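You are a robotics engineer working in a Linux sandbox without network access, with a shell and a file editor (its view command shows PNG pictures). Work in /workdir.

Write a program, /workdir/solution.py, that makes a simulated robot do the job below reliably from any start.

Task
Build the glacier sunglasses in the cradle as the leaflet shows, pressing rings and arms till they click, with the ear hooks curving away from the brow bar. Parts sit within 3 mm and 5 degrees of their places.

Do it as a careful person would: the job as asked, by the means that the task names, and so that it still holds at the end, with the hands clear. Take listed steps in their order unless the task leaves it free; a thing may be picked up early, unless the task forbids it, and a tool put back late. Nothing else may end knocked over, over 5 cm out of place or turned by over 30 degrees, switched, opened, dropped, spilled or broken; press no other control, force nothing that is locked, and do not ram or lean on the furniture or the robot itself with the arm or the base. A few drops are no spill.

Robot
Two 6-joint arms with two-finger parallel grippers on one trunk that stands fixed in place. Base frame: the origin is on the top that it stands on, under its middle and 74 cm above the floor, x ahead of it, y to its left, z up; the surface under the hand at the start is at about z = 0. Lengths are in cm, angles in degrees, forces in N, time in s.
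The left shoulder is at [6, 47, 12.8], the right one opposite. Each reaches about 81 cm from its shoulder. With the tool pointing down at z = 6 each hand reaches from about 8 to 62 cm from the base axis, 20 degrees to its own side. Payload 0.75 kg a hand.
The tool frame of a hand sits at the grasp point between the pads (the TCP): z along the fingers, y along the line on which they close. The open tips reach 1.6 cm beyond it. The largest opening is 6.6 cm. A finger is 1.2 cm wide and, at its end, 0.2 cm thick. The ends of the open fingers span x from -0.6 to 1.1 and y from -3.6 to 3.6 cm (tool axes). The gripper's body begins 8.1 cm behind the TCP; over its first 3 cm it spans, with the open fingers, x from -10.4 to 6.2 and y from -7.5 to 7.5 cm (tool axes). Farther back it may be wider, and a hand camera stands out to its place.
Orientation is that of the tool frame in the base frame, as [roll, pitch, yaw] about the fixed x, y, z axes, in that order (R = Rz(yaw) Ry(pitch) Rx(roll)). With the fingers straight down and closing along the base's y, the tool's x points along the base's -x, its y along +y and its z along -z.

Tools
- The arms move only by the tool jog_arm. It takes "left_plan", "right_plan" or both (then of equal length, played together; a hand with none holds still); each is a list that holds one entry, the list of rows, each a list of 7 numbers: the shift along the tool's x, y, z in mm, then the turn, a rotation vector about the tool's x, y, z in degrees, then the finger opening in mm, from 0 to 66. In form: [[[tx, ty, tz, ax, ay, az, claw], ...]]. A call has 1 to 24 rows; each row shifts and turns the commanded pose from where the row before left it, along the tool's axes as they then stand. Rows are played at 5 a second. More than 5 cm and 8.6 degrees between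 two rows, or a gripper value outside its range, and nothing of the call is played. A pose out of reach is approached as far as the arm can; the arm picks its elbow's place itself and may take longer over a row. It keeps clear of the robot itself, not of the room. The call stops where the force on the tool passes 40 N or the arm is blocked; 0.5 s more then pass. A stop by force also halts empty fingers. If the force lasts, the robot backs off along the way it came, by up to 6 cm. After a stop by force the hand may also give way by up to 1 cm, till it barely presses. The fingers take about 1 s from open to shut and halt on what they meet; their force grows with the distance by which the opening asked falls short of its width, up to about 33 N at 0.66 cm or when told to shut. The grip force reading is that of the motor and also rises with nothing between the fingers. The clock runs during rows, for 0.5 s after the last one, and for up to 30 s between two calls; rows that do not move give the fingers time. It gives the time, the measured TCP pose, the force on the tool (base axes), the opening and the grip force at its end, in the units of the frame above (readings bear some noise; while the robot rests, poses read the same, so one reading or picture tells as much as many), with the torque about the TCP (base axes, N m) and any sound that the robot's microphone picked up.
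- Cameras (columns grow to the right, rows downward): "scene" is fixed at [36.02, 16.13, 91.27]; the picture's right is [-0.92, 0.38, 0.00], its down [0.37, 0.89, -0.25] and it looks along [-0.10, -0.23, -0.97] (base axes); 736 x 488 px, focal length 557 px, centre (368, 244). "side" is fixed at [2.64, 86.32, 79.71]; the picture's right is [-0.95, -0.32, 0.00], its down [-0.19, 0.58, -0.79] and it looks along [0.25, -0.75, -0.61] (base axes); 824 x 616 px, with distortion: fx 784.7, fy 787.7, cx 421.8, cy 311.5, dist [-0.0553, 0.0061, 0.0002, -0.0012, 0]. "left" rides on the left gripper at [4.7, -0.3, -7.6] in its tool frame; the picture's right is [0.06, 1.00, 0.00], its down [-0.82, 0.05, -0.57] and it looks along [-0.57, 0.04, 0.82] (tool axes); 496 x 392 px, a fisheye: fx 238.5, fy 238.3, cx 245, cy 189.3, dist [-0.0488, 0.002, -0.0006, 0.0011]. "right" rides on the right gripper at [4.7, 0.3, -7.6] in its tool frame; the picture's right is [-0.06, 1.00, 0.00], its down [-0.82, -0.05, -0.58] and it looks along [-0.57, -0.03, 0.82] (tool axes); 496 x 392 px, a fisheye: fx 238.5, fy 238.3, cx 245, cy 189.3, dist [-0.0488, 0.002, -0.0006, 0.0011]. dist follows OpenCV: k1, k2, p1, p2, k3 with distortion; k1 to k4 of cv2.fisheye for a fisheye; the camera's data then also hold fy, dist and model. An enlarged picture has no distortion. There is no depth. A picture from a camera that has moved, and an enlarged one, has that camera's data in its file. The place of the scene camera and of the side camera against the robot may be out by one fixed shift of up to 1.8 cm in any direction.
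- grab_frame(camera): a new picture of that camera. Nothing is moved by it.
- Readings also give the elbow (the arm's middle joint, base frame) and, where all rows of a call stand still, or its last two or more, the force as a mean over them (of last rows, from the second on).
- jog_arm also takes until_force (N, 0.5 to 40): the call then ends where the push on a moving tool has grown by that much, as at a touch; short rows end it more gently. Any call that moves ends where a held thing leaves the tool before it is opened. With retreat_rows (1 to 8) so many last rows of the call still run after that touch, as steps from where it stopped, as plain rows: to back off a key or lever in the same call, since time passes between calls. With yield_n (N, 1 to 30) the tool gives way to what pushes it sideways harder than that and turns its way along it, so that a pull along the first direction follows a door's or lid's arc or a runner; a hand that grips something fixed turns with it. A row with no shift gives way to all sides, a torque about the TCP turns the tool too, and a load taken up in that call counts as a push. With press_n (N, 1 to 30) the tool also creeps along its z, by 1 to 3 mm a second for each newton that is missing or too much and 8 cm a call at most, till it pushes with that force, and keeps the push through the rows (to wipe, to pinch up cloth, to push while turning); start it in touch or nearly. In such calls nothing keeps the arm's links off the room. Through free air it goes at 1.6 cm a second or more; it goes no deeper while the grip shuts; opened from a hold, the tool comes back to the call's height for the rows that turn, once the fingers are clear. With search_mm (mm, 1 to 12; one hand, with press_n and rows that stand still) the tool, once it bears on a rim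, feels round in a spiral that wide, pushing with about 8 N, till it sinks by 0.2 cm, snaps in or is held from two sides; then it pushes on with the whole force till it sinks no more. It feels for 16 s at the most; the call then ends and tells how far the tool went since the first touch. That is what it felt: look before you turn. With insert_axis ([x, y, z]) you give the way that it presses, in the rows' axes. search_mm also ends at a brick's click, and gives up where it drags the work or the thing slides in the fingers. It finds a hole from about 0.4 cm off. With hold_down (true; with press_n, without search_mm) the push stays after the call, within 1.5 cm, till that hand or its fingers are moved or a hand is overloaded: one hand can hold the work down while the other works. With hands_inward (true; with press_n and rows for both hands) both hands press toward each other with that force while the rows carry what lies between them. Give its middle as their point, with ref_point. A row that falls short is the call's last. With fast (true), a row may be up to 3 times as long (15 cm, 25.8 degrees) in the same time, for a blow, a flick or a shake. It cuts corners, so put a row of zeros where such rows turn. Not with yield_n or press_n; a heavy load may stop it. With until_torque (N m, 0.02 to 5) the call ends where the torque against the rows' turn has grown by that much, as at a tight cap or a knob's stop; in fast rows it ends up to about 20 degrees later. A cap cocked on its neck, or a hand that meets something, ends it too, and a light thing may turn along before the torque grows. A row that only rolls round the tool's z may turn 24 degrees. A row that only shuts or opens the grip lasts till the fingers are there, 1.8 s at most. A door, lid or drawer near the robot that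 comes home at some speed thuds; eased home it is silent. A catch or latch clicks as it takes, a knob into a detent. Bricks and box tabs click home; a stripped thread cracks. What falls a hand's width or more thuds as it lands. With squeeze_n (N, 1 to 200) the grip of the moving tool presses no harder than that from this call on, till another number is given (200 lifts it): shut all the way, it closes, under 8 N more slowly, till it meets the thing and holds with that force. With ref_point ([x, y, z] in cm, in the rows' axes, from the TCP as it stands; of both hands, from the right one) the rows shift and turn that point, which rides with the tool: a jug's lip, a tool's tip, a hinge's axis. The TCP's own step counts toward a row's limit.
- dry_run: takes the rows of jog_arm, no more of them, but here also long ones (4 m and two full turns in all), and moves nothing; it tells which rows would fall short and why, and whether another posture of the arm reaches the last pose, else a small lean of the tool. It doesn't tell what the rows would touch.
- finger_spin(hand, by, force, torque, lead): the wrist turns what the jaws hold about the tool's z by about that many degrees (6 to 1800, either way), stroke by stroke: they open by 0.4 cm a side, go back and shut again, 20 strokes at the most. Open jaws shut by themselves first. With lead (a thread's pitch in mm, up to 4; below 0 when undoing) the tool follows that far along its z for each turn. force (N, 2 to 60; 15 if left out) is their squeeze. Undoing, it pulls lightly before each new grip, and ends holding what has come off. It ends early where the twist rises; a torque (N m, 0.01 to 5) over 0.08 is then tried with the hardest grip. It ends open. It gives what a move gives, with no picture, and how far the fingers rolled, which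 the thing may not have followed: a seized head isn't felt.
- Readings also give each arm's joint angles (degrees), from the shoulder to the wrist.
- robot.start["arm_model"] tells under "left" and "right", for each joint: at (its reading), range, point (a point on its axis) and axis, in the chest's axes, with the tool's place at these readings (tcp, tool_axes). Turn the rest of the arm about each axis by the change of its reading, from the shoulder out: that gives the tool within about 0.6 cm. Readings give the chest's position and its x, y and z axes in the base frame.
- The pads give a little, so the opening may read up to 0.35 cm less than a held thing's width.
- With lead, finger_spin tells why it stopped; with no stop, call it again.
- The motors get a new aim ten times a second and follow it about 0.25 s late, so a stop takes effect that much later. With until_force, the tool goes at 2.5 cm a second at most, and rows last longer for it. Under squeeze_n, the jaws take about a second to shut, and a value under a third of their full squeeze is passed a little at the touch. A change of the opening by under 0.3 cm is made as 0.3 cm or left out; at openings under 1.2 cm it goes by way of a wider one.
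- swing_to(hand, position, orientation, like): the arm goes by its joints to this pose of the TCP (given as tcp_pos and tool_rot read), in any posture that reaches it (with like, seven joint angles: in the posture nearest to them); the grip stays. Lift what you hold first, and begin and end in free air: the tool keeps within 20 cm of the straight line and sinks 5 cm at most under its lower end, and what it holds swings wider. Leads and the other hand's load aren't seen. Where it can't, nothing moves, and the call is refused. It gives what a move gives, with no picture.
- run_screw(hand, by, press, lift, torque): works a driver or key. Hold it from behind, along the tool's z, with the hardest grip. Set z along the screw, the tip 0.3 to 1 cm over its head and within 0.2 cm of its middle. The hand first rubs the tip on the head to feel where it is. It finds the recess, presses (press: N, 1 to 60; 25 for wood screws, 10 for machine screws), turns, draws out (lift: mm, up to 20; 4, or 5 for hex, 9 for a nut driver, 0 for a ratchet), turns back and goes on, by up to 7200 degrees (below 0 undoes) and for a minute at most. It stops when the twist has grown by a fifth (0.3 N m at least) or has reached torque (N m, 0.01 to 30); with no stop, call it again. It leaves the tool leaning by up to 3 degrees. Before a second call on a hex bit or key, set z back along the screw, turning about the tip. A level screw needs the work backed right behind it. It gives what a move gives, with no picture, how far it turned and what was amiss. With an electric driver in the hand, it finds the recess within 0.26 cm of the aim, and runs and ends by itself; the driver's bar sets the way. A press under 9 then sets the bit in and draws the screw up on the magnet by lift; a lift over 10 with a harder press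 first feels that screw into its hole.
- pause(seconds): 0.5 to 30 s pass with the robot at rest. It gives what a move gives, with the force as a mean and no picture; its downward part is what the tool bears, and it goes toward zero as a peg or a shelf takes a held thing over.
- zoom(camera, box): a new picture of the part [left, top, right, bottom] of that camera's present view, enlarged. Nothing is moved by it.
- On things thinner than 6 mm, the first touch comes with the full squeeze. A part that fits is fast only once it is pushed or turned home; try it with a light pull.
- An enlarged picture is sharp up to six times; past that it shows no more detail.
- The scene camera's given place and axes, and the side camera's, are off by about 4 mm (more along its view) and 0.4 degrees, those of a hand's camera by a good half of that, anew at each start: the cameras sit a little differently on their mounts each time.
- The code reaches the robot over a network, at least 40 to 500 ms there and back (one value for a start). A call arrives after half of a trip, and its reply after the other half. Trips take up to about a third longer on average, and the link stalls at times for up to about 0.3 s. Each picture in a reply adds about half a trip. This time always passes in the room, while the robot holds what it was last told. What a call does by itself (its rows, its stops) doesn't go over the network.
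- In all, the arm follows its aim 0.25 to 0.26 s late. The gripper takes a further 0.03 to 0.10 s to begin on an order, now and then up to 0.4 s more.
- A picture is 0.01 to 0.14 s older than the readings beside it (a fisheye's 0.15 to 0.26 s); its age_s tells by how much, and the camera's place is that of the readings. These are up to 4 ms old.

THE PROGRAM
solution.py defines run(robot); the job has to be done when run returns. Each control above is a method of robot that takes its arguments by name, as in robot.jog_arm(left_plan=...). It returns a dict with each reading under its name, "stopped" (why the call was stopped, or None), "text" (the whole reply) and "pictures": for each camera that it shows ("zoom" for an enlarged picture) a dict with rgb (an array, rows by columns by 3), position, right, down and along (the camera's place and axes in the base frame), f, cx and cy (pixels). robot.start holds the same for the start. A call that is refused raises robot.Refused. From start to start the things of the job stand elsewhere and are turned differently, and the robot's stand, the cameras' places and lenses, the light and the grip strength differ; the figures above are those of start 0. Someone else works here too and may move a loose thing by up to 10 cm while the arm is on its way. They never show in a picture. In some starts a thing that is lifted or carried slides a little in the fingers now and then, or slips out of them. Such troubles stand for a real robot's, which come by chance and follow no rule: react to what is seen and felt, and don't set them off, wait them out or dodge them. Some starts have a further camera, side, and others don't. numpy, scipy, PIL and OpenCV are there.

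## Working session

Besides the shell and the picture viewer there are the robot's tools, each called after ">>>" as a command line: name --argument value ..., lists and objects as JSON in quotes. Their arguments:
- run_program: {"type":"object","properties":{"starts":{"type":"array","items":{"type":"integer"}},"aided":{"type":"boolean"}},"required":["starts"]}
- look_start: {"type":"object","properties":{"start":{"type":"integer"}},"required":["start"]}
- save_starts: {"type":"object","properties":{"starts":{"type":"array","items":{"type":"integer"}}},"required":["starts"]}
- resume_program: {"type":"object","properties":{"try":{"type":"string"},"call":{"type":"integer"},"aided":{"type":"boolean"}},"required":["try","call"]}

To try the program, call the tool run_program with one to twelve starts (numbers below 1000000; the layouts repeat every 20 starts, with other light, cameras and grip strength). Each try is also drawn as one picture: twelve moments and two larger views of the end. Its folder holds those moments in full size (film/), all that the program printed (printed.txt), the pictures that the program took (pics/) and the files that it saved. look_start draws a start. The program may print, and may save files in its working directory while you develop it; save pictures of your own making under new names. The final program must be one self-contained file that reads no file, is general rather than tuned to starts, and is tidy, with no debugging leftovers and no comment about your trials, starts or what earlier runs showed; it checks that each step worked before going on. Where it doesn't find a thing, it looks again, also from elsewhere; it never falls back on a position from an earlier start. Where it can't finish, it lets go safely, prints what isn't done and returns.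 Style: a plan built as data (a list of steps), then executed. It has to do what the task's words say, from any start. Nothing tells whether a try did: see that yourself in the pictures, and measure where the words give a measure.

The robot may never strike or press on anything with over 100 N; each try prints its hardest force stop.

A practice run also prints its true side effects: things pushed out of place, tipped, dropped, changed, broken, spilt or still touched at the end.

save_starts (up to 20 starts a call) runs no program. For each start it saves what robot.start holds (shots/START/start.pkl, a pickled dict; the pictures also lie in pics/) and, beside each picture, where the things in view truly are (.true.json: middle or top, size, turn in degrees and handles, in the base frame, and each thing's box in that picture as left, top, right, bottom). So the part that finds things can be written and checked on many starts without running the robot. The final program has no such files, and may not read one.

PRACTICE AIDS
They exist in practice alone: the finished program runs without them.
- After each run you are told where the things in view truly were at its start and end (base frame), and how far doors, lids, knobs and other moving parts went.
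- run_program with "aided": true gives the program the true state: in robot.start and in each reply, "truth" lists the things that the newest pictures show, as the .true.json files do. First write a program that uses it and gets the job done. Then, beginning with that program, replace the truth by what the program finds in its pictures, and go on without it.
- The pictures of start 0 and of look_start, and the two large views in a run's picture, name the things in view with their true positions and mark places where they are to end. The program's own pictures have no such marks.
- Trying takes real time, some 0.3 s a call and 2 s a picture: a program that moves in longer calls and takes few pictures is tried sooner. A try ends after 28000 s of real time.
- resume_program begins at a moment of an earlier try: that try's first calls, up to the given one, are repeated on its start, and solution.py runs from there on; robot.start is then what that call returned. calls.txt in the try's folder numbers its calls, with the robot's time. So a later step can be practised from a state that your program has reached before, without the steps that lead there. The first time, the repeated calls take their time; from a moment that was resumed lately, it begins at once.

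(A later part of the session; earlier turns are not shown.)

```bash
cd /workdir && cat src/a_geometry.py src/b_shapes.py
```

```text
import itertools
import re
from dataclasses import dataclass, field

import cv2
import numpy as np
from scipy.linalg import block_diag
from scipy.spatial import ConvexHull
from scipy.spatial.transform import Rotation

# ---------------------------------------------------------------------------
# Poses (4 x 4 matrices; lengths in cm)
# ---------------------------------------------------------------------------

X, Y, Z = np.eye(3)


def pose(p=(0, 0, 0), R=None):
    T = np.eye(4)
    T[:3, 3] = p
    if R is not None:
        T[:3, :3] = R
    return T


def inv(T):
    return pose(-T[:3, :3].T @ T[:3, 3], T[:3, :3].T)


def apply(T, P):
    return np.asarray(P, float) @ T[:3, :3].T + T[:3, 3]


def rot(v):
    return cv2.Rodrigues(np.array(v, float))[0]


def rotvec(R):
    v = np.array([R[2, 1] - R[1, 2], R[0, 2] - R[2, 0], R[1, 0] - R[0, 1]]) / 2
    sine, cosine = np.sqrt(v @ v), (R[0, 0] + R[1, 1] + R[2, 2] - 1) / 2
    if cosine < -0.99:
        return Rotation.from_matrix(R).as_rotvec()
    return v * np.arctan2(sine, cosine) / max(sine, 1e-12)


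def turn(axis, degrees):
    return rot(np.radians(degrees) * np.asarray(axis, float))


def twist(d):
    """The pose that shifts by d[:3] and turns by the rotation vector d[3:]."""
    return pose(d[:3], rot(d[3:]))


def untwist(T):
    return np.r_[T[:3, 3], rotvec(T[:3, :3])]


def adjoint(T):
    """The matrix that takes a small twist in the frame T to the frame that T is given in."""
    R = T[:3, :3]
    return np.block([[R, np.cross(T[:3, 3], R.T).T], [np.zeros((3, 3)), R]])


def shifted(T, d):
    return pose(d) @ T


def unit(v):
    v = np.asarray(v, float)
    return v / np.maximum(np.linalg.norm(v, axis=-1, keepdims=True), 1e-12)


def nearest_rotation(M):
    u, _, v = np.linalg.svd(M)
    return u @ v


def angle_between(a, b):
    return np.degrees(np.arccos(np.clip(unit(a) @ unit(b), -1, 1)))


def gap(A, B):
    """Distance (cm) and angle (degrees) between two poses."""
    d = untwist(inv(A) @ B)
    return np.linalg.norm(d[:3]), np.degrees(np.linalg.norm(d[3:]))


def blend(A, B, s):
    return pose(A[:3, 3] + s * (B[:3, 3] - A[:3, 3]),
                rot(s * rotvec(B[:3, :3] @ A[:3, :3].T)) @ A[:3, :3])


def tool_axes(yaw, tilt=0.0):
    """Fingers down, then leaning by tilt toward the compass direction yaw."""
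    return turn(Z, yaw) @ turn(Y, -tilt) @ np.diag([-1.0, 1.0, -1.0])


# ---------------------------------------------------------------------------
# Shapes: unions of convex pieces
# ---------------------------------------------------------------------------

class Shape:
    """A rigid shape made of convex pieces, each given as (corner points, material)."""

    def __init__(self, pieces, grain=0.2):
        self.corners = np.vstack([v for v, _ in pieces])
        self.material = np.array([MATERIALS.index(m) for _, m in pieces])
        self.low = np.array([v.min(0) for v, _ in pieces])
        self.high = np.array([v.max(0) for v, _ in pieces])
        self.centre = (self.low + self.high) / 2
        self.radius = np.array([np.linalg.norm(v - c, axis=1).max()
                                for (v, _), c in zip(pieces, self.centre)])
        planes, edges, normals, first = [], [], [], 0
        for k, (v, _) in enumerate(pieces):
            hull = ConvexHull(v)
            eq = hull.equations
            planes.append(eq[np.unique(eq.round(5) + 0.0, axis=0, return_index=True)[1]])
            for i, (face, neighbours) in enumerate(zip(hull.simplices, hull.neighbors)):
                for n, j in enumerate(neighbours):
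                    if j > i and eq[i, :3] @ eq[j, :3] < 0.99995:
                        edges.append([*(np.delete(face, n) + first), k])
                        normals.append([eq[i, :3], eq[j, :3]])
            first += len(v)
        most = max(map(len, planes))
        self.planes = np.array([np.resize(p, (most, 4)) for p in planes])
        self.edges, self.normals = np.array(edges), np.array(normals)
        self.middle = (self.corners.min(0) + self.corners.max(0)) / 2
        self.half = np.ptp(self.corners, axis=0) / 2
        lines = [np.linspace(a, b, 2 + int(np.linalg.norm(b - a) / grain))
                 for a, b in self.corners[self.edges[:, :2]]]
        points = np.vstack([self.corners] + lines)
        self.points = points[np.unique((points / grain).round(), axis=0, return_index=True)[1]]

    def cast(self, eye, rays):
        """Distance to the first hit of each ray, and the piece that is hit."""
        to = self.centre - eye
        along = rays @ to.T
        near = (to ** 2).sum(1) - along ** 2 < self.radius ** 2
        ray, piece = np.nonzero(near & (along > -self.radius))
        planes = self.planes[piece]
        slope = np.einsum('nkj,nj->nk', planes[..., :3], rays[ray])
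        slope[np.abs(slope) < 1e-12] = 1e-12
        t = -(planes[..., :3] @ eye + planes[..., 3]) / slope
        enter = np.where(slope < 0, t, -np.inf).max(1, initial=-np.inf)
        hit = (enter < np.where(slope > 0, t, np.inf).min(1, initial=np.inf)) & (enter > 0)
        order = np.flatnonzero(hit)[np.argsort(-enter[hit])]
        depth, which = np.full(len(rays), np.inf), np.zeros(len(rays), int)
        depth[ray[order]], which[ray[order]] = enter[order], piece[order]
        return depth, which

    def distance(self, P, within=3.0):
        """Rough distance of each point from the shape, negative inside, at most within."""
        out = np.full(len(P), float(within))
        near = np.flatnonzero((np.abs(P - self.middle) < self.half + within).all(1))
        if len(near):
            outside = (np.maximum(P[near, None] - self.high, self.low - P[near, None])).max(2)
            point, piece = np.nonzero(outside < within)
            planes = self.planes[piece]
            d = np.einsum('nkj,nj->nk', planes[..., :3], P[near[point]]) + planes[..., 3]
            np.minimum.at(out, near[point], np.maximum(d.max(1), outside[point, piece]))
        return out

    def outline(self, eye):
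        """Edges that part a face turned toward the eye from one turned away."""
        facing = np.einsum('nkj,nj->nk', self.normals, eye - self.corners[self.edges[:, 0]]) > 0
        return self.edges[facing[:, 0] != facing[:, 1]]


def section(z, wide_x, wide_y, corner=0.0, at=(0, 0)):
    """A level rectangle, with rounded corners if a corner radius is given."""
    arc = [(0, 0)] if corner == 0 else [(0, 1), (0.293, 0.293), (1, 0)]
    return np.array([(at[0] + sx * (wide_x / 2 - a * corner), at[1] + sy * (wide_y / 2 - b * corner), z)
                     for sx in (-1, 1) for sy in (-1, 1) for a, b in arc])


def box(z0, z1, wide_x, wide_y, corner=0.0, at=(0, 0)):
    return np.vstack([section(z, wide_x, wide_y, corner, at) for z in (z0, z1)])


def circle(z, radius, at=(0, 0), n=40):
    a = np.arange(n) * 2 * np.pi / n
    radius *= 1 + (np.pi / n) ** 2 / 3
    return np.c_[at[0] + radius * np.cos(a), at[1] + radius * np.sin(a), np.full(n, z)]


def disc(z0, z1, radius, at=(0, 0), n=40):
    return np.vstack([circle(z, radius, at, n) for z in (z0, z1)])


def tube(z0, z1, inner, outer, at=(0, 0), n=36):
    rims = np.array([circle(z, r, at, n) for z in (z0, z1) for r in (inner, outer)])
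    return [np.vstack([rims[:, i - 1], rims[:, i]]) for i in range(n)]


def of(material, *pieces):
    return [(np.asarray(p, float), material) for p in pieces]
# ---------------------------------------------------------------------------
# What the things look like. The world's frame lies under the cradle's middle,
# with x toward the brow bar's side; each part's frame is upright when it is built in.
# ---------------------------------------------------------------------------

COLOURS = {'room': (140, 134, 120), 'table': (146, 136, 118), 'wood': (150, 115, 72), 'mat': (188, 182, 164),
           'steel': (75, 73, 68), 'yellow': (158, 122, 20), 'glass': (12, 11, 9), 'grey': (54, 50, 45),
           'brown': (58, 30, 12), 'red': (105, 24, 15), 'finger': (25, 23, 20), 'paper': (170, 160, 143)}
SHADE = {'steel': 0.35, 'mat': 0.15, 'glass': 0.4, 'room': 0.4, 'paper': 0.2, 'table': 0.25}
MATERIALS = list(COLOURS)
BOTH = (1, -1)

BOARD_TOP, MAT_TOP = 0.6, 2.6
RIM_Y, RIM_TOP, LIP_TOP = 3.6, 0.6, 0.2
SOCKET_X, SOCKET_Y, SOCKET_TOP = 0.8, 7.05, 1.2
ARM_LENGTH = 11.5
FINGERTIP = 1.6


def board_shape():
    cradle = np.vstack([section(BOARD_TOP, 9, 18, 0.2), section(2.3, 9, 18, 0.2),
                        section(2.44, 8.88, 17.88, 0.14), section(2.5, 8.6, 17.6)])
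    pins = [np.vstack([disc(MAT_TOP, 2.95, 0.3, at, 12), circle(3.2, 0.15, at, 12)])
            for at in itertools.product((2.45, -2.45), (5.52, -5.52))]
    return Shape(
        of('wood', box(0, BOARD_TOP, 20, 54, at=(2.5, 0)),
           *[box(BOARD_TOP, 3.1, 2.0, 1.6, 0.1, (9.7, 3 * s)) for s in BOTH],
           *[disc(BOARD_TOP, 1.6, 2.2, (-2, y), 20) for y in (-13.5, -22.5)],
           *[box(BOARD_TOP, 1.4, 0.8, 0.6, at=(9.1, y)) for y in (-20, -24.5)],
           *[box(BOARD_TOP, 1.9, 0.8, 0.35, at=(8.5, y)) for y in (-10, -15)],
           *[box(BOARD_TOP, 1.5, 6.6, 0.7, at=(8.5, y)) for y in (13, 20)])
        + of('steel', cradle, *pins, *[disc(BOARD_TOP, 1.8, 1.4, (-2, y), 20) for y in (12.5, 21.5)])
        + of('mat', box(2.5, MAT_TOP, 8, 17)), grain=0.3)


def frame_shape():
    pieces = [box(0, 0.5, 0.66, 2.2, at=(0.74, 0)), box(0, 0.33, 0.28, 4.4, at=(2.31, 0))]
    for s in BOTH:
        pieces += tube(LIP_TOP, RIM_TOP - 0.04, 2.35, 2.75, (0, s * RIM_Y))
        pieces += tube(0, LIP_TOP, 2.08, 2.74, (0, s * RIM_Y))
        pieces += [box(0, SOCKET_TOP, 1.5, 1.0, 0.19, (SOCKET_X, s * SOCKET_Y)),
                   box(0.1, 0.6, 0.8, 0.5, at=(SOCKET_X, s * 6.35))]
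    return Shape(of('yellow', *pieces))


def arm_shape():
    blade = np.vstack([box(0, 8.59, 0.89, 0.39, 0.08), section(9.37, 0.43, 0.23, 0.06)])
    tip = np.vstack([box(9.37, ARM_LENGTH - 0.15, 0.4, 0.2, 0.04), section(ARM_LENGTH, 0.22, 0.08)])
    return Shape(of('yellow', blade) + of('steel', tip))


def shield_shape():
    wings = [(s * x, y, z) for s in BOTH for y in (0.11, -0.11) for x, z in ((2.25, 0), (1.97, 1.15), (0.7, 2.8))]
    return Shape(of('brown', box(0, 3.0, 1.39, 0.9, 0.17), wings))


def hook_shape():
    bend = [circle(0, 0.33 - 0.1 * a / 90, n=10) @ turn(Y, -a).T + (-2.19, 0, 1.98) + 2.19 * turn(Y, -a) @ X
            for a in range(0, 91, 15)]
    return Shape(of('red', box(0, 2.14, 0.86, 0.65, 0.17), *map(np.vstack, zip(bend, bend[1:]))))


def finger_shape(side):
    """A finger in the tool's frame, with its pad at y = 0."""
    wedge = [(x, y, FINGERTIP) for x in (-0.45, 0.6) for y in (0, 0.15)]
    wedge += [(1.72, 0.52, -3.9), (1.72, 2.38, -3.9)] + [(x, y, -5.8) for x in (-2.82, 1.6) for y in (0.69, 2.54)]
    knuckle = [(x, y, z) for y in (0.6, 2.56)
               for x, z in ((1.6, -3.9), (2.35, -4.45), (2.6, -5.1), (2.4, -5.7), (1.8, -6.15), (0, -5))]
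    root = box(-8.1, -5.7, 4.7, 1.9, at=(-0.48, 1.62))
    return Shape(of('finger', *[np.array(p) * (1, side, 1) for p in (wedge, knuckle, root)]), grain=0.3)


def palm_shape():
    """The gripper's body with its rail, its cameras and the wrist."""
    return Shape(of('finger', box(-11.2, -8.1, 5.6, 15, at=(-0.4, 0)), box(-10.5, -7.5, 4, 2.8, at=(4.3, 0)),
                    box(-13.5, -8.1, 5.5, 5, at=(-8.2, 0)), box(-14, -10.5, 7, 4, at=(-4.5, 0)),
                    box(-23, -11, 6.5, 7.5)), grain=0.8)


SHAPES = {
    'board': board_shape(), 'frame': frame_shape(), 'arm': arm_shape(), 'shield': shield_shape(),
    'hook': hook_shape(), 'lens': Shape(of('glass', disc(0, 0.2, 2.25, n=48))),
    'ring': Shape(of('grey', *tube(0.33, 0.5, 2.05, 2.64), *tube(0, 0.33, 2.07, 2.28))),
    'table': Shape(of('table', box(-2, 0, 80, 150)), grain=50),
    'leaflet': Shape(of('paper', np.vstack([section(0, 20, 56, at=(26.3, 0)), section(27, 1, 56, at=(35, 0))])), grain=3),
    'finger+': finger_shape(1), 'finger-': finger_shape(-1), 'palm': palm_shape(),
    'forearm': Shape(of('finger', box(-33, 0, 6, 6)), grain=2),
}

UPRIGHT, FLAT, OVERTURNED = np.eye(3), turn(X, 90), turn(X, 180)
# The ways in which each part can come to rest, the usual one first.
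RESTS = {'frame': [UPRIGHT, OVERTURNED], 'lens': [UPRIGHT], 'ring': [UPRIGHT, OVERTURNED],
         'arm': [UPRIGHT, FLAT, turn(Y, 90)], 'shield': [UPRIGHT, FLAT, OVERTURNED], 'hook': [UPRIGHT, FLAT, FLAT.T]}
# The board's stands for parts: where a part sits on each, and how far it has to be lifted off.
STANDS = {'lens': [((-2, y, 1.8), 0.0) for y in (12.5, 21.5)], 'ring': [((-2, y, 1.6), 0.4) for y in (-13.5, -22.5)],
          'arm': [((9.7, y, BOARD_TOP), 2.5) for y in (3, -3)], 'hook': [((9.12, y, 1.45), 1.0) for y in (-20, -24.5)]}
```

```bash
cd /workdir && cat src/c_vision.py src/d_chain.py
```

```text
# ---------------------------------------------------------------------------
# Seeing: fit the outlines of the shapes to the edges in the pictures
# ---------------------------------------------------------------------------

DARK = 12.0            # added to colours before their logarithm is taken
MODEL_ERROR = 0.012    # cm by which a true edge may lie off a shape's edge


@dataclass(eq=False)
class Body:
    """A shape at a pose, given in the frame of its parent, with the covariance of that pose."""
    name: str
    shape: Shape = None
    local: np.ndarray = field(default_factory=pose)
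    parent: 'Body' = None
    matched: bool = True
    doubt: np.ndarray = field(default_factory=lambda: 1e-8 * np.eye(6))
    fast: bool = False    # it has clicked into its parent

    @property
    def T(self):
        return self.local if self.parent is None else self.parent.T @ self.local

    @property
    def middle(self):
        return apply(self.T, self.shape.middle)

    def put(self, T, parent=None):
        self.parent = parent
        self.local = T if parent is None else inv(parent.T) @ T

    def lineage(self):
        return [self] + ([] if self.parent is None else self.parent.lineage())

    def loosen(self, shift, degrees, frame=None, afresh=False):
        """Allow for unseen motion along and about the axes of a frame (the world's, by default)."""
        sigma = np.r_[np.broadcast_to(shift, 3), np.radians(np.broadcast_to(degrees, 3))]
        A = adjoint(inv(self.T) @ (pose(self.T[:3, 3]) if frame is None else frame)) * sigma
        self.doubt = A @ A.T + (0 if afresh else self.doubt)


class Shot:
    """A picture, taken by a camera that is a Body (x right, y down, z ahead)."""

    def __init__(self, picture, camera):
        self.camera = camera
        self.screens = []    # bodies that stood in its view, but have moved on since
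        self.rgb = picture['rgb'].astype(np.float32)
        self.size = np.array(self.rgb.shape[1::-1])
        self.f = np.array([picture['f'], picture.get('fy', picture['f'])])
        self.centre = np.array([picture['cx'], picture['cy']]) - 0.5
        self.fisheye = picture['dist'] if picture.get('model') == 'fisheye' else None

    def bend(self, a):
        return a * np.polyval([*self.fisheye[::-1], 1], a * a)

    def project(self, P):
        """Pixels of points that are given in the camera's frame."""
        if self.fisheye is None:
            return self.centre + self.f * P[..., :2] / np.maximum(P[..., 2:], 1e-3)
        r = np.maximum(np.linalg.norm(P[..., :2], axis=-1, keepdims=True), 1e-9)
        return self.centre + self.f * P[..., :2] / r * self.bend(np.minimum(np.arctan2(r, P[..., 2:]), 1.5))

    def rays(self, uv):
        """Unit rays of pixels, in the camera's frame."""
        xy = (uv - self.centre) / self.f
        if self.fisheye is None:
            return unit(np.concatenate([xy, np.ones_like(xy[..., :1])], axis=-1))
        table = np.linspace(0, 1.5, 300)
        a = np.interp(np.linalg.norm(xy, axis=-1, keepdims=True), self.bend(table), table)
        return np.concatenate([unit(xy) * np.sin(a), np.cos(a)], axis=-1)

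    def pixels(self, P):
        return self.project(apply(inv(self.camera.T), P))

    def shows(self, uv, margin=3):
        inside = ((uv > margin) & (uv < self.size - 1 - margin)).all(-1)
        if self.fisheye is not None:
            inside &= np.linalg.norm(uv - self.centre, axis=-1) < self.size[0] / 2 - 5 - margin
        return inside

    def colours(self, uv):
        uv = uv.astype(np.float32)
        return cv2.remap(self.rgb, uv[..., 0], uv[..., 1], cv2.INTER_LINEAR, borderMode=cv2.BORDER_REPLICATE)

    def cast(self, bodies, uv):
        """What the pixels should show: distance, number of the body, and material."""
        rays, C = self.rays(uv), self.camera.T
        depth, number = np.full(len(uv), np.inf), np.full(len(uv), -1)
        material = np.full(len(uv), MATERIALS.index('room'))
        for k, body in enumerate(bodies):
            V = inv(body.T) @ C
            d, piece = body.shape.cast(V[:3, 3], rays @ V[:3, :3].T)
            nearer = d < depth
            depth[nearer], number[nearer] = d[nearer], k
            material[nearer] = body.shape.material[piece[nearer]]
        return depth, number, material


def edge_weights():
    """For each pair of materials, weights on log colour that make their step about 1."""
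    logs = np.log(np.array([COLOURS[m] for m in MATERIALS]) + DARK)
    shade = np.array([SHADE.get(m, 0.3) for m in MATERIALS])
    weights = np.zeros((len(logs), len(logs), 3))
    for a, b in itertools.permutations(range(len(logs)), 2):
        step = logs[a] - logs[b]
        w = np.linalg.solve(0.012 * np.eye(3) + shade[a] ** 2 + shade[b] ** 2, step)
        if w @ step > 2.0:
            weights[a, b] = w / (w @ step)
    return weights


EDGE_WEIGHTS = edge_weights()


def outline_samples(shot, body, bodies, spacing):
    """Points on the visible outline of a body, with the colour step expected across each."""
    shape, V = body.shape, inv(shot.camera.T) @ body.T
    edges = shape.outline(inv(V)[:3, 3])
    A, B = (apply(V, shape.corners[edges[:, i]]) for i in (0, 1))
    sweep = np.arccos(np.clip((unit(A) * unit(B)).sum(1), -1, 1))
    wanted = np.minimum(sweep * shot.f[0] / spacing, 400)
    count = np.diff(np.floor(np.cumsum(np.r_[0.5, wanted]))).astype(int)
    e = np.repeat(np.arange(len(edges)), count)
    s = (np.arange(len(e)) - np.repeat(np.cumsum(count) - count, count) + 0.5) / count[e]
    P = A[e] + s[:, None] * (B - A)[e]
    uv = shot.project(P)
    keep = shot.shows(uv, 5) & (P[:, 2] > 0.5)
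    e, s, P, uv = e[keep], s[keep], P[keep], uv[keep]
    along = unit(shot.project(P + 0.01 * unit(B - A)[e]) - uv)
    normal = np.c_[along[:, 1], -along[:, 0]]
    inward = shot.project(P + 0.01 * unit(apply(V, shape.centre[edges[e, 2]]) - P)) - uv
    normal *= np.where((normal * inward).sum(1) > 0, -1, 1)[:, None]
    probes = uv + np.array([-2.0, -0.1, 0.1, 2.5])[:, None, None] * normal
    depth, number, material = (a.reshape(4, -1) for a in shot.cast(bodies + shot.screens, probes.reshape(-1, 2)))
    weights = EDGE_WEIGHTS[material[1], material[2]]
    keep = ((number[1] == bodies.index(body)) & (depth[1] > np.linalg.norm(P, axis=1) - 0.6)
            & (material[1] == shape.material[edges[e, 2]]) & (material[0] == material[1])
            & (material[2] == material[3]) & weights.any(1))
    return dict(P=apply(inv(V), P[keep]), normal=normal[keep], weights=weights[keep],
                edge=edges[e[keep]], s=s[keep], pair=material[1:3, keep].T)


def find_edges(shot, uv, normal, weights, reach):
    """Offset (px) along each normal of the best matching edge within reach; nan where none is."""
    n = int(np.ceil(reach.max())) + 4
    t = np.arange(-n, n + 1)
    along = np.c_[-normal[:, 1], normal[:, 0]]
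    line = uv[:, None] + t[:, None] * normal[:, None]
    colour = sum(shot.colours(line + k * along[:, None]) for k in (-2, -1, 0, 1, 2)) / 5
    level = np.einsum('ntc,nc->nt', np.log(colour + DARK), weights)
    step = (level[:, :-4] + level[:, 1:-3] - level[:, 3:-1] - level[:, 4:]) / 2
    t = t[2:-2]
    peak = np.zeros(step.shape, bool)
    peak[:, 1:-1] = (step[:, 1:-1] >= step[:, :-2]) & (step[:, 1:-1] > step[:, 2:]) & (step[:, 1:-1] > 0.2)
    peak &= (np.abs(t) <= reach[:, None] + 0.5) & shot.shows(line[:, 2:-2])
    score = np.where(peak, np.minimum(step, 0.8) * np.exp(-0.7 * (t / reach[:, None]) ** 2), 0)
    best = np.clip(score.argmax(1), 2, len(t) - 3)
    window = colour[np.arange(len(uv))[:, None], best[:, None] + np.arange(-2, 7).clip(-1, 5)[1:-1]]
    rise = np.diff(window, axis=1)
    rise = np.maximum(np.einsum('ntc,nc->nt', rise, window[:, -2] - window[:, 1]), 0) ** 2
    offset = t[best] + (rise @ (np.arange(6) - 2.5)) / np.maximum(rise.sum(1), 1e-9)
    return np.where(score.max(1) > 0, offset, np.nan)


def residual_rows(shot, body, samples, free):
    """Pixels of the samples, and how their offsets change with the free poses and with place."""
    P = apply(body.T, samples['P'])
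    uv = shot.pixels(P)
    slope = np.einsum('knj,nj->nk', shot.pixels(P + 1e-3 * np.eye(3)[:, None]) - uv, samples['normal']) * 1e3
    J = np.zeros((len(P), 6 * len(free)))
    moved, seeing = body.lineage(), shot.camera.lineage()
    for k, other in enumerate(free):
        sign = (other in moved) - (other in seeing)
        if sign:
            T = other.T
            J[:, 6 * k:6 * k + 6] = sign * np.c_[slope @ T[:3, :3], np.cross(P - T[:3, 3], slope) @ T[:3, :3]]
    return uv, J, slope


@dataclass
class Fit:
    """The outcome of a fit: for each body, how many samples were looked for and were found."""
    sought: dict
    found: dict
    shots: list
    detail: list

    def share(self, body):
        return self.found.get(body, 0) / max(self.sought.get(body, 0), 1)

    def sees(self, body, share=0.5, least=15):
        return self.found.get(body, 0) >= least and self.share(body) >= share


def fit(shots, bodies, free, rounds=7, spacing=9):
    """Move the free bodies, within their doubts, till the outlines lie on the pictures' edges."""
    before = [body.local for body in free]
    doubt = block_diag(*[body.doubt for body in free])
    prior, d = np.linalg.inv(doubt), np.zeros(len(doubt))
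    for stage in range(rounds):
        if stage in (0, 2, rounds - 2):
            groups = [(shot, body, outline_samples(shot, body, bodies, spacing))
                      for shot in shots for body in bodies if body.matched]
            groups = [group for group in groups if len(group[2]['P'])]
        targets = []
        for shot, body, samples in groups:
            uv, J, slope = residual_rows(shot, body, samples, free)
            floor = np.hypot(0.45, MODEL_ERROR * np.linalg.norm(slope, axis=1))
            reach = np.clip(2.5 * np.sqrt(((J @ doubt) * J).sum(1)), 2 + 2 * floor, 70)
            offset = find_edges(shot, uv, samples['normal'], samples['weights'], reach)
            targets.append(((uv * samples['normal']).sum(1) + offset, floor, reach))
        for narrow in (0.5, 0.2, 0.08):
            H, g, detail = prior.copy(), -prior @ d, []
            for (shot, body, samples), (target, floor, reach) in zip(groups, targets):
                uv, J, _ = residual_rows(shot, body, samples, free)
                miss = np.nan_to_num(target - (uv * samples['normal']).sum(1), nan=1e3)
                scale = np.maximum(floor, narrow * reach)
                w = (1 + (miss / scale / 2) ** 2) ** -2 / scale ** 2 / 4
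                H += J.T @ (w[:, None] * J)
                g += J.T @ (w * miss)
                detail.append((shot, body, samples, uv, miss, floor))
            d = d + np.linalg.solve(H, g)
            for body, T, step in zip(free, before, d.reshape(-1, 6)):
                body.local = T @ twist(step)
        after = np.linalg.inv(H)
        doubt = 0.25 * doubt + after
    for k, body in enumerate(free):
        body.doubt = after[6 * k:6 * k + 6, 6 * k:6 * k + 6]
    sought, found = {}, {}
    for _, body, _, _, miss, floor in detail:
        sought[body] = sought.get(body, 0) + len(miss)
        found[body] = found.get(body, 0) + int((np.abs(miss) < 2.5 * floor).sum())
    return Fit(sought, found, shots, detail)
# ---------------------------------------------------------------------------
# Kinematics of one arm
# ---------------------------------------------------------------------------

JOINTS = [0, 1, 3, 4, 5, 6]    # waist, shoulder, elbow, forearm roll, wrist pitch, wrist roll


class Chain:
    """Joint angles (radians) to the tool's pose in the base frame, and back."""

    def __init__(self, start, side):
        model, chest = start['arm_model'][side], np.array(start['chest position'])
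        self.zero = np.radians(model['at'])[JOINTS]
        self.limits = np.radians(model['range'])[JOINTS]
        self.points = np.array(model['point'])[JOINTS] + chest
        self.axes = unit(np.array(model['axis'])[JOINTS])
        self.tool = pose(np.array(model['tcp']) + chest, nearest_rotation(np.array(model['tool_axes']).T))
        self.wrist = apply(inv(self.tool), self.points[4])
        self.span = sum(np.linalg.norm(self.points[a] - self.points[b]) for a, b in ((1, 2), (2, 4)))

    def links(self, q):
        """How far each link has moved from where the model gives it."""
        T, moved = pose(), []
        for point, axis, angle in zip(self.points, self.axes, q - self.zero):
            R = rot(axis * angle)
            T = T @ pose(point - R @ point, R)
            moved.append(T)
        return np.array(moved)

    def forward(self, q):
        return self.links(q)[-1] @ self.tool

    def jacobian(self, q):
        """The tool's pose, and its shift and turn (base axes) for each joint."""
        links = self.links(q)
        T = links[-1] @ self.tool
        axes = np.einsum('nij,nj->ni', links[:, :3, :3], self.axes)
        points = np.einsum('nij,nj->ni', links[:, :3, :3], self.points) + links[:, :3, 3]
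        return T, np.hstack([np.cross(axes, T[:3, 3] - points), axes]).T

    def forearm(self, q):
        """A frame at the wrist whose z points away from the elbow."""
        link = self.links(q)[2]
        along, across = unit(self.points[4] - self.points[2]), self.axes[2]
        return link @ pose(self.points[4], np.column_stack([across, np.cross(along, across), along]))

    def guess(self, T):
        reach, rest = (p - self.points[1] for p in (apply(T, self.wrist), self.points[4]))
        waist = (np.arctan2(reach[1], reach[0]) - np.arctan2(rest[1], rest[0])) * self.axes[0, 2]
        q = np.r_[self.zero[0] + waist, np.radians([25, 60, 0, 70, 0])]
        q[5] = rotvec(self.forward(q)[:3, :3].T @ T[:3, :3])[2] * (self.axes[5] @ self.tool[:3, 2])
        return q

    def inverse(self, T, near=None):
        """The joint angles for a pose, with the wrist bent down; None if there are none."""
        if np.linalg.norm(apply(T, self.wrist) - self.points[1]) > self.span - 0.1:
            return None
        q = self.guess(T) if near is None else near.copy()
        for _ in range(40):
            F, J = self.jacobian(q)
            miss = np.r_[T[:3, 3] - F[:3, 3], rotvec(T[:3, :3] @ F[:3, :3].T)]
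            if np.abs(miss).max() < 1e-5:
                break
            step = np.linalg.solve(J.T @ J + 1e-6 * np.eye(6), J.T @ miss)
            q += step * min(1, 0.5 / np.abs(step).max())
        else:
            return None
        if near is None:
            if np.sin(q[4]) < 0:
                q = q * (1, 1, 1, 1, -1, 1) + (0, 0, 0, np.pi, 0, np.pi)
            q = (q + np.pi) % (2 * np.pi) - np.pi
        return q

    def strain(self, q):
        """How awkward a posture is: 0 at ease, infinite near a limit or a stretched-out joint."""
        if q is None:
            return np.inf
        room = np.degrees(np.minimum(q - self.limits[:, 0], self.limits[:, 1] - q))
        _, _, elbow, roll, pitch, _ = np.degrees(q)
        if room.min() < 7 or elbow < 25 or pitch < 14 or abs(roll) > 135:
            return np.inf
        return (max(0, 42 - elbow) / 15) ** 2 + (max(0, 35 - pitch) / 15) ** 2 + (roll / 110) ** 2
```

```bash
cd /workdir && cat src/e_hand.py src/f_scene.py src/g_motion.py
```

```text
# ---------------------------------------------------------------------------
# One hand: its commands, its readings, its camera and where it truly is
# ---------------------------------------------------------------------------

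WIDEST = 6.6

# Spreads of what parts a hand from its readings: the base's pose in the world, an offset
# in each joint, and a rest in the tool's frame that fades as the posture changes.
MOUNT_SPREAD = np.r_[1.5, 1.5, 0.15, np.radians([0.2, 0.2, 1.5])]
OFFSET_SPREAD = np.radians([1.0, 1.0, 1.0, 2.5, 2.5, 2.5])
REST_SPREAD = np.r_[np.full(3, 0.12), np.radians(np.full(3, 0.5))]
REST_FADES = np.radians(60)


class Trouble(Exception):
    """Something did not go as it should; the step may be tried again."""


def read_pose(reply, side):
    angles = reply[side + '_tool_rot']
    return pose(reply[side + '_tcp_pos'], Rotation.from_euler('xyz', angles, degrees=True).as_matrix())


def camera_pose(picture):
    axes = np.column_stack([picture['right'], picture['down'], picture['along']])
    return pose(picture['position'], nearest_rotation(axes))


class Hand:
    def __init__(self, robot, side):
        self.robot, self.side = robot, side
        self.chain = Chain(robot.start, side)
        self.aim = read_pose(robot.start, side)
        self.q = np.radians(robot.start[side + '_joint angles'])[JOINTS]
        self.opening = self.width = WIDEST
        self.clicks = 0
        self.poised = False
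        self.held, self.held_width = None, 0.0
        self.anchor(pose())
        self.tool = Body('tool')
        self.camera = Body('camera', None, inv(self.aim) @ camera_pose(robot.start['pictures'][side]), self.tool)
        self.first_shot = Shot(robot.start['pictures'][side], self.camera)
        self.partner = None
        self.fingers = [Body(name, SHAPES[name], parent=self.tool, matched=False) for name in ('finger+', 'finger-')]
        self.palm = Body('palm', SHAPES['palm'], parent=self.tool, matched=False)
        self.forearm = Body('forearm', SHAPES['forearm'], matched=False)
        self.bodies = self.fingers + [self.palm, self.forearm]
        self.absorb(robot.start)

    @property
    def base(self):
        return self.mount @ twist(self.errors[:6])

    def true_pose(self, q, errors=None):
        e = self.errors if errors is None else errors
        return self.mount @ twist(e[:6]) @ self.chain.forward(q + e[6:12]) @ twist(e[12:])

    def joints(self, T, near=None):
        """The joint readings at which the tool truly has the pose T; None if it is out of reach."""
        q = self.chain.inverse(inv(self.base) @ T @ inv(twist(self.errors[12:])), near)
        return None if q is None else q - self.errors[6:12]

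    def outline_at(self, q, width):
        """The shapes of the hand and its forearm, and their poses, in a posture."""
        T = self.true_pose(q)
        poses = [T @ pose((0, s * width / 2, 0)) for s in BOTH] + [T, self.base @ self.chain.forearm(q)]
        return list(zip([body.shape for body in self.bodies], poses))

    def absorb(self, reply):
        """Take in new readings. The joint angles are coarse, and are refined by the tool's pose."""
        self.width = reply[self.side + '_grip_width']
        coarse = np.radians(reply[self.side + '_joint angles'])[JOINTS]
        q = self.chain.inverse(read_pose(reply, self.side), coarse)
        q = coarse if q is None else q
        keep = np.r_[np.ones(12), np.full(6, np.exp(-np.linalg.norm(q - self.q) / REST_FADES))]
        self.errors = self.errors * keep
        self.doubt = self.doubt * np.outer(keep, keep)
        self.doubt[12:, 12:] += np.diag(REST_SPREAD ** 2 * (1.005 - keep[12:] ** 2))
        self.q = q
        self.tool.local = self.true_pose(q)
        self.forearm.local = self.base @ self.chain.forearm(q)
        for finger, s in zip(self.fingers, BOTH):
            finger.local = pose((0, s * self.width / 2, 0))

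    def take_in(self, reply):
        for hand in (self, self.partner):
            hand.absorb(reply)
            hand.clicks += len(re.findall(r'heard: .*(?:snap|click)', reply['text']))

    def anchor(self, board):
        """Start afresh from a rough pose of the board in the base frame."""
        self.mount = inv(board)
        self.errors = np.zeros(18)
        self.doubt = np.diag(np.r_[MOUNT_SPREAD, OFFSET_SPREAD, 2 * REST_SPREAD] ** 2)

    def sensitivity(self):
        back = inv(self.true_pose(self.q))
        return np.column_stack([untwist(back @ self.true_pose(self.q, self.errors + 1e-4 * e)) * 1e4
                                for e in np.eye(18)])

    def expect(self):
        """Set the tool's pose and doubt to what the readings tell."""
        H = self.sensitivity()
        self.tool.local, self.tool.doubt = self.true_pose(self.q), H @ self.doubt @ H.T

    def learn(self):
        """Correct the errors by the pose and doubt that the pictures gave the tool."""
        H = self.sensitivity()
        before = H @ self.doubt @ H.T
        gain = self.doubt @ H.T @ np.linalg.inv(before)
        for _ in range(4):
            self.errors = self.errors + gain @ untwist(inv(self.true_pose(self.q)) @ self.tool.T)
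        self.doubt = self.doubt - gain @ (before - self.tool.doubt) @ gain.T

    def shot(self, focus=None, radius=None):
        """A whole picture, or an enlarged one of what lies within radius of the point focus."""
        if focus is None:
            picture = self.robot.grab_frame(camera=self.side)['pictures'][self.side]
        else:
            whole = self.first_shot
            half = whole.f[0] * np.arctan2(radius, np.linalg.norm(focus - self.camera.T[:3, 3]))
            half = np.clip(half, 42, 150)
            u, v = np.clip(whole.pixels(np.asarray(focus)), half, whole.size - half)
            box_ = [int(u - half), int(v - half), int(u + half), int(v + half)]
            picture = self.robot.zoom(camera=self.side, box=box_)['pictures']['zoom']
        return Shot(picture, self.camera)

    def play(self, aims, opening=None, **options):
        """Send the aims (base frame) as rows. Gives the reason for a stop, or None."""
        self.poised = False
        if opening is not None:
            self.opening = float(np.clip(opening, 0, WIDEST))
        for first in range(0, len(aims), 24):
            rows, aim = [], self.aim
            for T in aims[first:first + 24]:
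                d = untwist(inv(aim) @ T)
                shift, angles = (10 * d[:3]).round(1), np.degrees(d[3:]).round(2)
                rows.append([*shift.tolist(), *angles.tolist(), 10 * self.opening])
                aim = aim @ twist(np.r_[shift / 10, np.radians(angles)])
            reply = self.robot.jog_arm(**{self.side + '_plan': [rows]}, **options)
            self.aim = aim
            self.take_in(reply)
            if reply['stopped']:
                self.aim = read_pose(reply, self.side)
                return reply['stopped']
        return None

    def correction(self, T, point=(0, 0, 0), share=1.0):
        """The aim, changed by what the tool lacks to have the pose T; point is given in its frame."""
        q = self.joints(T, self.q)
        if q is None:
            raise Trouble('a pose is out of reach')
        now, goal = self.chain.forward(self.q), self.chain.forward(q)
        R = rot(share * rotvec(goal[:3, :3] @ now[:3, :3].T)) @ self.aim[:3, :3]
        at = apply(self.aim, point) + share * (apply(goal, point) - apply(now, point))
        return pose(at - R @ np.asarray(point, float), R)

    def lead(self, aim, T):
        """How far an aim lies below the reading that goes with the true pose T."""
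        return self.chain.forward(self.joints(T, self.q))[2, 3] - aim[2, 3]
# ---------------------------------------------------------------------------
# The scene: what stands where, kept up to date by looking
# ---------------------------------------------------------------------------

# Room (cm) that each piece of a hand keeps from things, beyond what a move asks for.
SLACK = {SHAPES['palm']: 0.6, SHAPES['forearm']: 1.5}
HANDS_APART = 2.0


def separation(a, A, b, B, within):
    """Distance between the shapes a and b at the poses A and B, at most within."""
    V = inv(B) @ A
    if (np.abs(apply(V, a.middle) - b.middle) > b.half + np.abs(V[:3, :3]) @ a.half + within).any():
        return within
    return min(b.distance(apply(V, a.points), within).min(), a.distance(apply(inv(V), b.points), within).min())


class Scene:
    def __init__(self, robot):
        self.robot = robot
        self.hands = [Hand(robot, side) for side in ('left', 'right')]
        for hand, partner in zip(self.hands, self.hands[::-1]):
            hand.partner = partner
        self.board = Body('board', SHAPES['board'])
        self.fixtures = [self.board] + [Body(name, SHAPES[name], matched=False) for name in ('table', 'leaflet')]
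        self.parts = []

    def bodies(self):
        return self.fixtures + self.parts + [body for hand in self.hands for body in hand.bodies]

    def forget(self, part):
        self.parts = [other for other in self.parts if part not in other.lineage()]

    def rest(self):
        self.hands[0].take_in(self.robot.pause(seconds=0.5))

    def look(self, hands, focus=None, radius=None):
        """Take a whole picture with each hand, and an enlarged one of the focus, and fit to them all."""
        self.rest()
        shots = [(hand, hand.shot()) for hand in hands]
        return self.study(shots + [(hand, hand.shot(focus, radius)) for hand in hands if focus is not None])

    def freeze(self, shot):
        """Keep a picture for later use, with its camera and the hands as they stand now."""
        shot.camera = Body('camera', None, shot.camera.T)
        shot.screens = [Body(body.name, body.shape, body.T) for hand in self.hands for body in hand.bodies]
        return shot

    def study(self, shots):
        """Fit to (hand, shot) pairs; what fits badly is given more play and fitted again."""
        hands = [hand for hand in self.hands if any(hand is h for h, _ in shots)]
        free = [hand.tool for hand in hands] + self.parts
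        for part in self.parts:
            part.loosen(0.01, 0.15)
        kept = [(part.local, part.doubt) for part in self.parts]
        best, poor = None, []
        for widen in (0, 1, 3):
            for part, (local, doubt) in zip(self.parts, kept):
                part.local, part.doubt = local, doubt
                if part in poor:
                    part.loosen(0.12 * widen, 2.5 * widen)
            for hand in hands:
                if self.board in poor:
                    hand.doubt[12:, 12:] += np.diag(2 * widen * REST_SPREAD) ** 2
                hand.expect()
            result = fit([shot for _, shot in shots], self.bodies(), free)
            if best is None or sum(result.found.values()) > 1.04 * sum(best[0].found.values()):
                best = result, [(body.local, body.doubt) for body in free], [hand.doubt.copy() for hand in hands]
            poor = [body for body, n in best[0].sought.items() if n >= 25 and best[0].share(body) < 0.55]
            if not poor:
                break
        result, poses, doubts = best
        if sum(result.found.values()) < max(30, 0.4 * sum(result.sought.values())):
            result, poses = Fit(result.sought, {}, result.shots, result.detail), [None] * len(hands) + kept
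        for body, fitted in zip(free, poses):
            body.local, body.doubt = fitted or (body.local, body.doubt)
        for hand, doubt in zip(hands, doubts):
            hand.doubt = doubt
            hand.learn() if result.found else hand.expect()
        return result

    def jolt(self):
        """Allow for the board having slid under a touch."""
        for hand in self.hands:
            A = adjoint(inv(hand.base)) * np.r_[0.08, 0.08, 0, 0, 0, np.radians(0.2)]
            hand.doubt[:6, :6] += A @ A.T

    def in_sight(self, eye, focus, size, bodies):
        """Whether nothing hides what lies within size of the focus."""
        targets = focus + 0.6 * size * np.vstack([np.zeros(3), np.eye(3), -np.eye(3)[:2]])
        distance = np.linalg.norm(focus - eye)
        for body in bodies:
            V = inv(body.T)
            if body.shape.cast(apply(V, eye), unit(targets - eye) @ V[:3, :3].T)[0].min() < distance - 3 * size:
                return False
        return True

    def clearance(self, outline, ignore=(), within=1.5):
        """Least room between the (shape, pose) pairs of an outline and the things of the scene."""
        least = within
        for body in self.fixtures + self.parts:
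            if body not in ignore and all(other.name != 'tool' for other in body.lineage()):
                B = body.T
                for shape, T in outline:
                    slack = SLACK.get(shape, 0)
                    least = min(least, separation(shape, T, body.shape, B, within + slack) - slack)
        return least

    def room(self, hand, q, width=None, within=1.5):
        """Least room around a hand and what it holds, in a posture."""
        outline = hand.outline_at(q, hand.width if width is None else width)
        if hand.held is not None:
            outline.append((hand.held.shape, hand.true_pose(q) @ hand.held.local))
        least = self.clearance(outline, (), within)
        for body in hand.partner.bodies + [hand.partner.held] * (hand.partner.held is not None):
            for shape, T in outline:
                least = min(least, separation(shape, T, body.shape, body.T, within + HANDS_APART) - HANDS_APART)
        return least
# ---------------------------------------------------------------------------
# Moving: long ways through free air, and short ones with care
# ---------------------------------------------------------------------------

# How far (degrees) each joint's aim can lie below and above its reading in free air.
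FREE_LAG = np.radians([[-0.4, -1.9, -1.0, -0.7, -1.0, -0.7], [0.4, 0.9, 1.0, 0.7, 1.0, 0.7]])
SAG = 0.5        # cm by which the aim is kept above a way, as the arm hangs below it
BERTH = 1.3      # cm of room kept on long ways
RUN_UP = 1.8     # cm of slow way in which the joints take up their play
TOUCH = 0.4      # cm by which the aim gains on a tool that has met something
LEAD_LIMIT = 1.8  # cm by which the aim may lie below the tool in free air


def check(hand, stopped):
    """Raise the trouble that a move's stop or the fingers' width tells of."""
    for each in (hand, hand.partner):
        if each.held is not None and (each.width < each.held_width - 0.25 or 'left the tool' in (stopped or '')):
            raise Trouble(f'the {each.held.name} slipped out of the {each.side} hand')
    if stopped:
        raise Trouble(f'the {hand.side} hand was stopped: {stopped}')


def sweep(hand, a, b):
    """Postures from a to b, evenly in the joints and close enough together for rows."""
    coarse = [hand.true_pose(q) for q in np.linspace(a, b, 7)]
    distance, angle = np.max([gap(A, B) for A, B in zip(coarse, coarse[1:])], axis=0) * 6
    return list(np.linspace(a, b, 1 + max(1, int(np.ceil(max(distance / 2.2, angle / 7)))))[1:])


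def straight(hand, a, b):
    """Postures from a to b that keep the tool on a straight line."""
    postures = [hand.joints(T, a) for T in line(hand.true_pose(a), hand.true_pose(b), 1.5)]
    return sweep(hand, a, b) if any(q is None for q in postures) else postures


def raised(hand, q, height, backward):
    """A posture with the tool at least at that height: straight up or back along the fingers, as it can be reached."""
    T = hand.true_pose(q)
    rise, up = height - T[2, 3], T[:3, 2] / min(T[2, 2], -0.5) if backward else Z
    inward = unit((apply(hand.base, hand.chain.points[1]) - T[:3, 3]) * (1, 1, 0))
    for pull in (0, 0.2, 0.4, 0.8, 1.4) if rise > 0.5 else ():
        above = hand.joints(shifted(T, rise * (up + pull * inward)), q)
        if np.isfinite(hand.chain.strain(above)):
            return above
    return q


def roundabout(hand, goal, free):
    """Legs found by growing a tree of random steps from each end till the two can be joined."""
    random, trees = np.random.default_rng(0), ([[hand.q]], [[goal]])
    for k in range(600):
        tree, other = trees[k % 2], trees[1 - k % 2]
        way = tree[random.integers(len(tree))]
        T, size = hand.true_pose(way[-1]), random.uniform(0.3, 1)
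        T = shifted(T, size * random.normal((0, 0, 4), 5)) @ pose(R=rot(size * random.normal(0, 0.25, 3)))
        q = hand.joints(T, way[-1])
        if np.isfinite(hand.chain.strain(q)) and free(sweep(hand, way[-1], q)):
            tree.append(way + [q])
            rest = min(other, key=lambda w: np.abs(w[-1] - q)[:3].sum() + 0.1 * random.random())
            if free(sweep(hand, q, rest[-1])):
                stops = (tree[-1] + rest[::-1])[::1 - 2 * (k % 2)]
                return [sweep(hand, a, b) for a, b in zip(stops, stops[1:])]
    return None


def find_way(scene, hand, goal):
    """Legs (lists of postures) that lead low to the goal without touching anything; None if none do."""
    ends = [(hand.true_pose(q)[:3, 3], scene.room(hand, q) - 0.1) for q in (hand.q, goal)]

    def free(postures, berth=BERTH):
        for q in postures:
            at = hand.true_pose(q)[:3, 3]
            if scene.room(hand, q) < min(berth, *[room + 0.15 * np.linalg.norm(at - end) for end, room in ends]):
                return False
        return True

    low = min(end[2] for end, _ in ends)
    for rise, backward in itertools.product((0, 2, 4, 7, 10, 14, 18, 23, 29), (False, True)):
        stops = [hand.q, *[raised(hand, q, low + rise, backward) for q in (hand.q, goal)], goal]
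        legs = [way(hand, a, b) for way, a, b in zip((straight, sweep, straight), stops, stops[1:]) if a is not b]
        if all(map(free, legs)):
            return legs
    return roundabout(hand, goal, lambda postures: free(postures, 0.7 * BERTH))


def travel(scene, hand, T):
    goal = hand.joints(T)
    legs = None if goal is None else find_way(scene, hand, goal)
    if legs is None:
        raise Trouble(f'there is no free way for the {hand.side} hand')
    for leg in legs:
        aims = [shifted(hand.chain.forward(q), SAG * Z) for q in leg]
        check(hand, hand.play(line(hand.aim, aims[0], 3.0) + aims[1:] + aims[-1:]))
        aimed = hand.chain.inverse(hand.aim, hand.q)
        if aimed is not None:
            hand.aim = hand.chain.forward(hand.q + np.clip(aimed - hand.q, *FREE_LAG))


def line(A, B, stride):
    """Poses from A to B, at most stride (cm) apart."""
    distance, angle = gap(A, B)
    n = max(1, int(np.ceil(max(distance, 0.4 * angle) / stride)))
    return [blend(A, B, (k + 1) / n) for k in range(n)]


def shift(hand, d, stride=0.3):
    check(hand, hand.play(line(hand.aim, hand.correction(shifted(hand.tool.T, d)), stride)))


def lack(hand, T, point=(0, 0, 0), back=Z):
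    """What a point of the tool lacks to be where it is at the pose T: sideways, backward, and the angle."""
    miss = apply(T, point) - apply(hand.tool.T, point)
    return np.linalg.norm(np.cross(miss, back)), miss @ back, gap(hand.tool.T, T)[1]


def settle(hand, T, within=0.1, height=0.15, point=(0, 0, 0), back=Z, tries=7):
    """Come in on the pose T by the same slow way, each time aiming off by what was missed.

    Friction then holds every joint back alike, so a move that goes on from here keeps its line.
    """
    for attempt in range(tries):
        aside, ahead, angle = lack(hand, T, point, back)
        if hand.poised and aside < within and abs(ahead) < height and angle < 1.0:
            return True
        share = 1.0 if attempt < 2 else max(0.45, 1.5 / attempt) if aside < 0.15 else 0.9
        aim = hand.correction(T, point, share)
        if hand.lead(aim, T) > LEAD_LIMIT:
            raise Trouble(f'something holds the {hand.side} hand up')
        top = shifted(aim, RUN_UP * hand.base[:3, :3].T @ back)
        way_out, way_in = line(hand.aim, top, 0.45), line(top, aim, 0.13)
        for aims in [way_out + way_in] if len(way_out + way_in) <= 24 else [way_out, way_in]:
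            check(hand, hand.play(aims))
        hand.poised = True
    aside, ahead, _ = lack(hand, T, point, back)
    return aside < within and abs(ahead) < height


def sink(hand, depth, firm=TOUCH, way=-Z, step=0.25):
    """Go on by depth, or till the aim leads by firm (cm) more than it did. Gives that extra lead."""
    start, aimed = hand.tool.T[:3, 3], 0.0
    while True:
        gone = (hand.tool.T[:3, 3] - start) @ way
        if gone > depth - 0.04 or aimed - gone > firm:
            return aimed - gone
        more = np.clip(depth - gone, 0.1, step)
        shift(hand, more * way, 0.08)
        aimed += more


def draw(hand, distance, way=Z, step=0.6):
    """Draw the tool out along a straight line, checking by the readings that it goes so far."""
    start = hand.tool.T
    for _ in range(int(distance / step) + 8):
        gone = (hand.tool.T[:3, 3] - start[:3, 3]) @ way
        if gone > distance:
            return
        aim = hand.correction(shifted(start, gone * way), (0, 0, FINGERTIP), 0.7)
        check(hand, hand.play(line(hand.aim, shifted(aim, step * hand.base[:3, :3].T @ way), step / 3)))
    raise Trouble(f'something holds the {hand.side} hand down')


def set_opening(hand, opening, **options):
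    poised = hand.poised
    hand.play([hand.aim] * 2, opening, **options)
    hand.poised = poised


def vantage(scene, hand, focus, across=None, size=1.0, unlike=()):
    """A free pose with a clear view of the focus, if need be across another line of sight."""
    offers = []
    for yaw, lean, distance in itertools.product(range(0, 360, 20), (0, 20, 35, 50), (7, 10, 14, 19)):
        T = pose(focus, tool_axes(yaw, lean)) @ pose((0, 0, -distance - size))
        sight = unit(focus - apply(T, hand.camera.local[:3, 3]))
        slant = 0 if across is None else 4 * (sight @ across) ** 2
        offers.append((distance / 10 + slant + sum(3 * max(0, sight @ u) ** 8 for u in unlike), T))
    best, others = (np.inf, None), [body for body in scene.bodies() if body not in hand.bodies]
    for cost, T in sorted(offers, key=lambda offer: offer[0]):
        if cost > best[0]:
            break
        q = hand.joints(T)
        cost += hand.chain.strain(q)
        if cost < best[0] and scene.room(hand, q, WIDEST, within=2.5) > 2.0:
            eye = apply(T, hand.camera.local[:3, 3])
            if scene.in_sight(eye, focus, min(size, 1.5), others):
                best = cost, T
    return best[1]
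```

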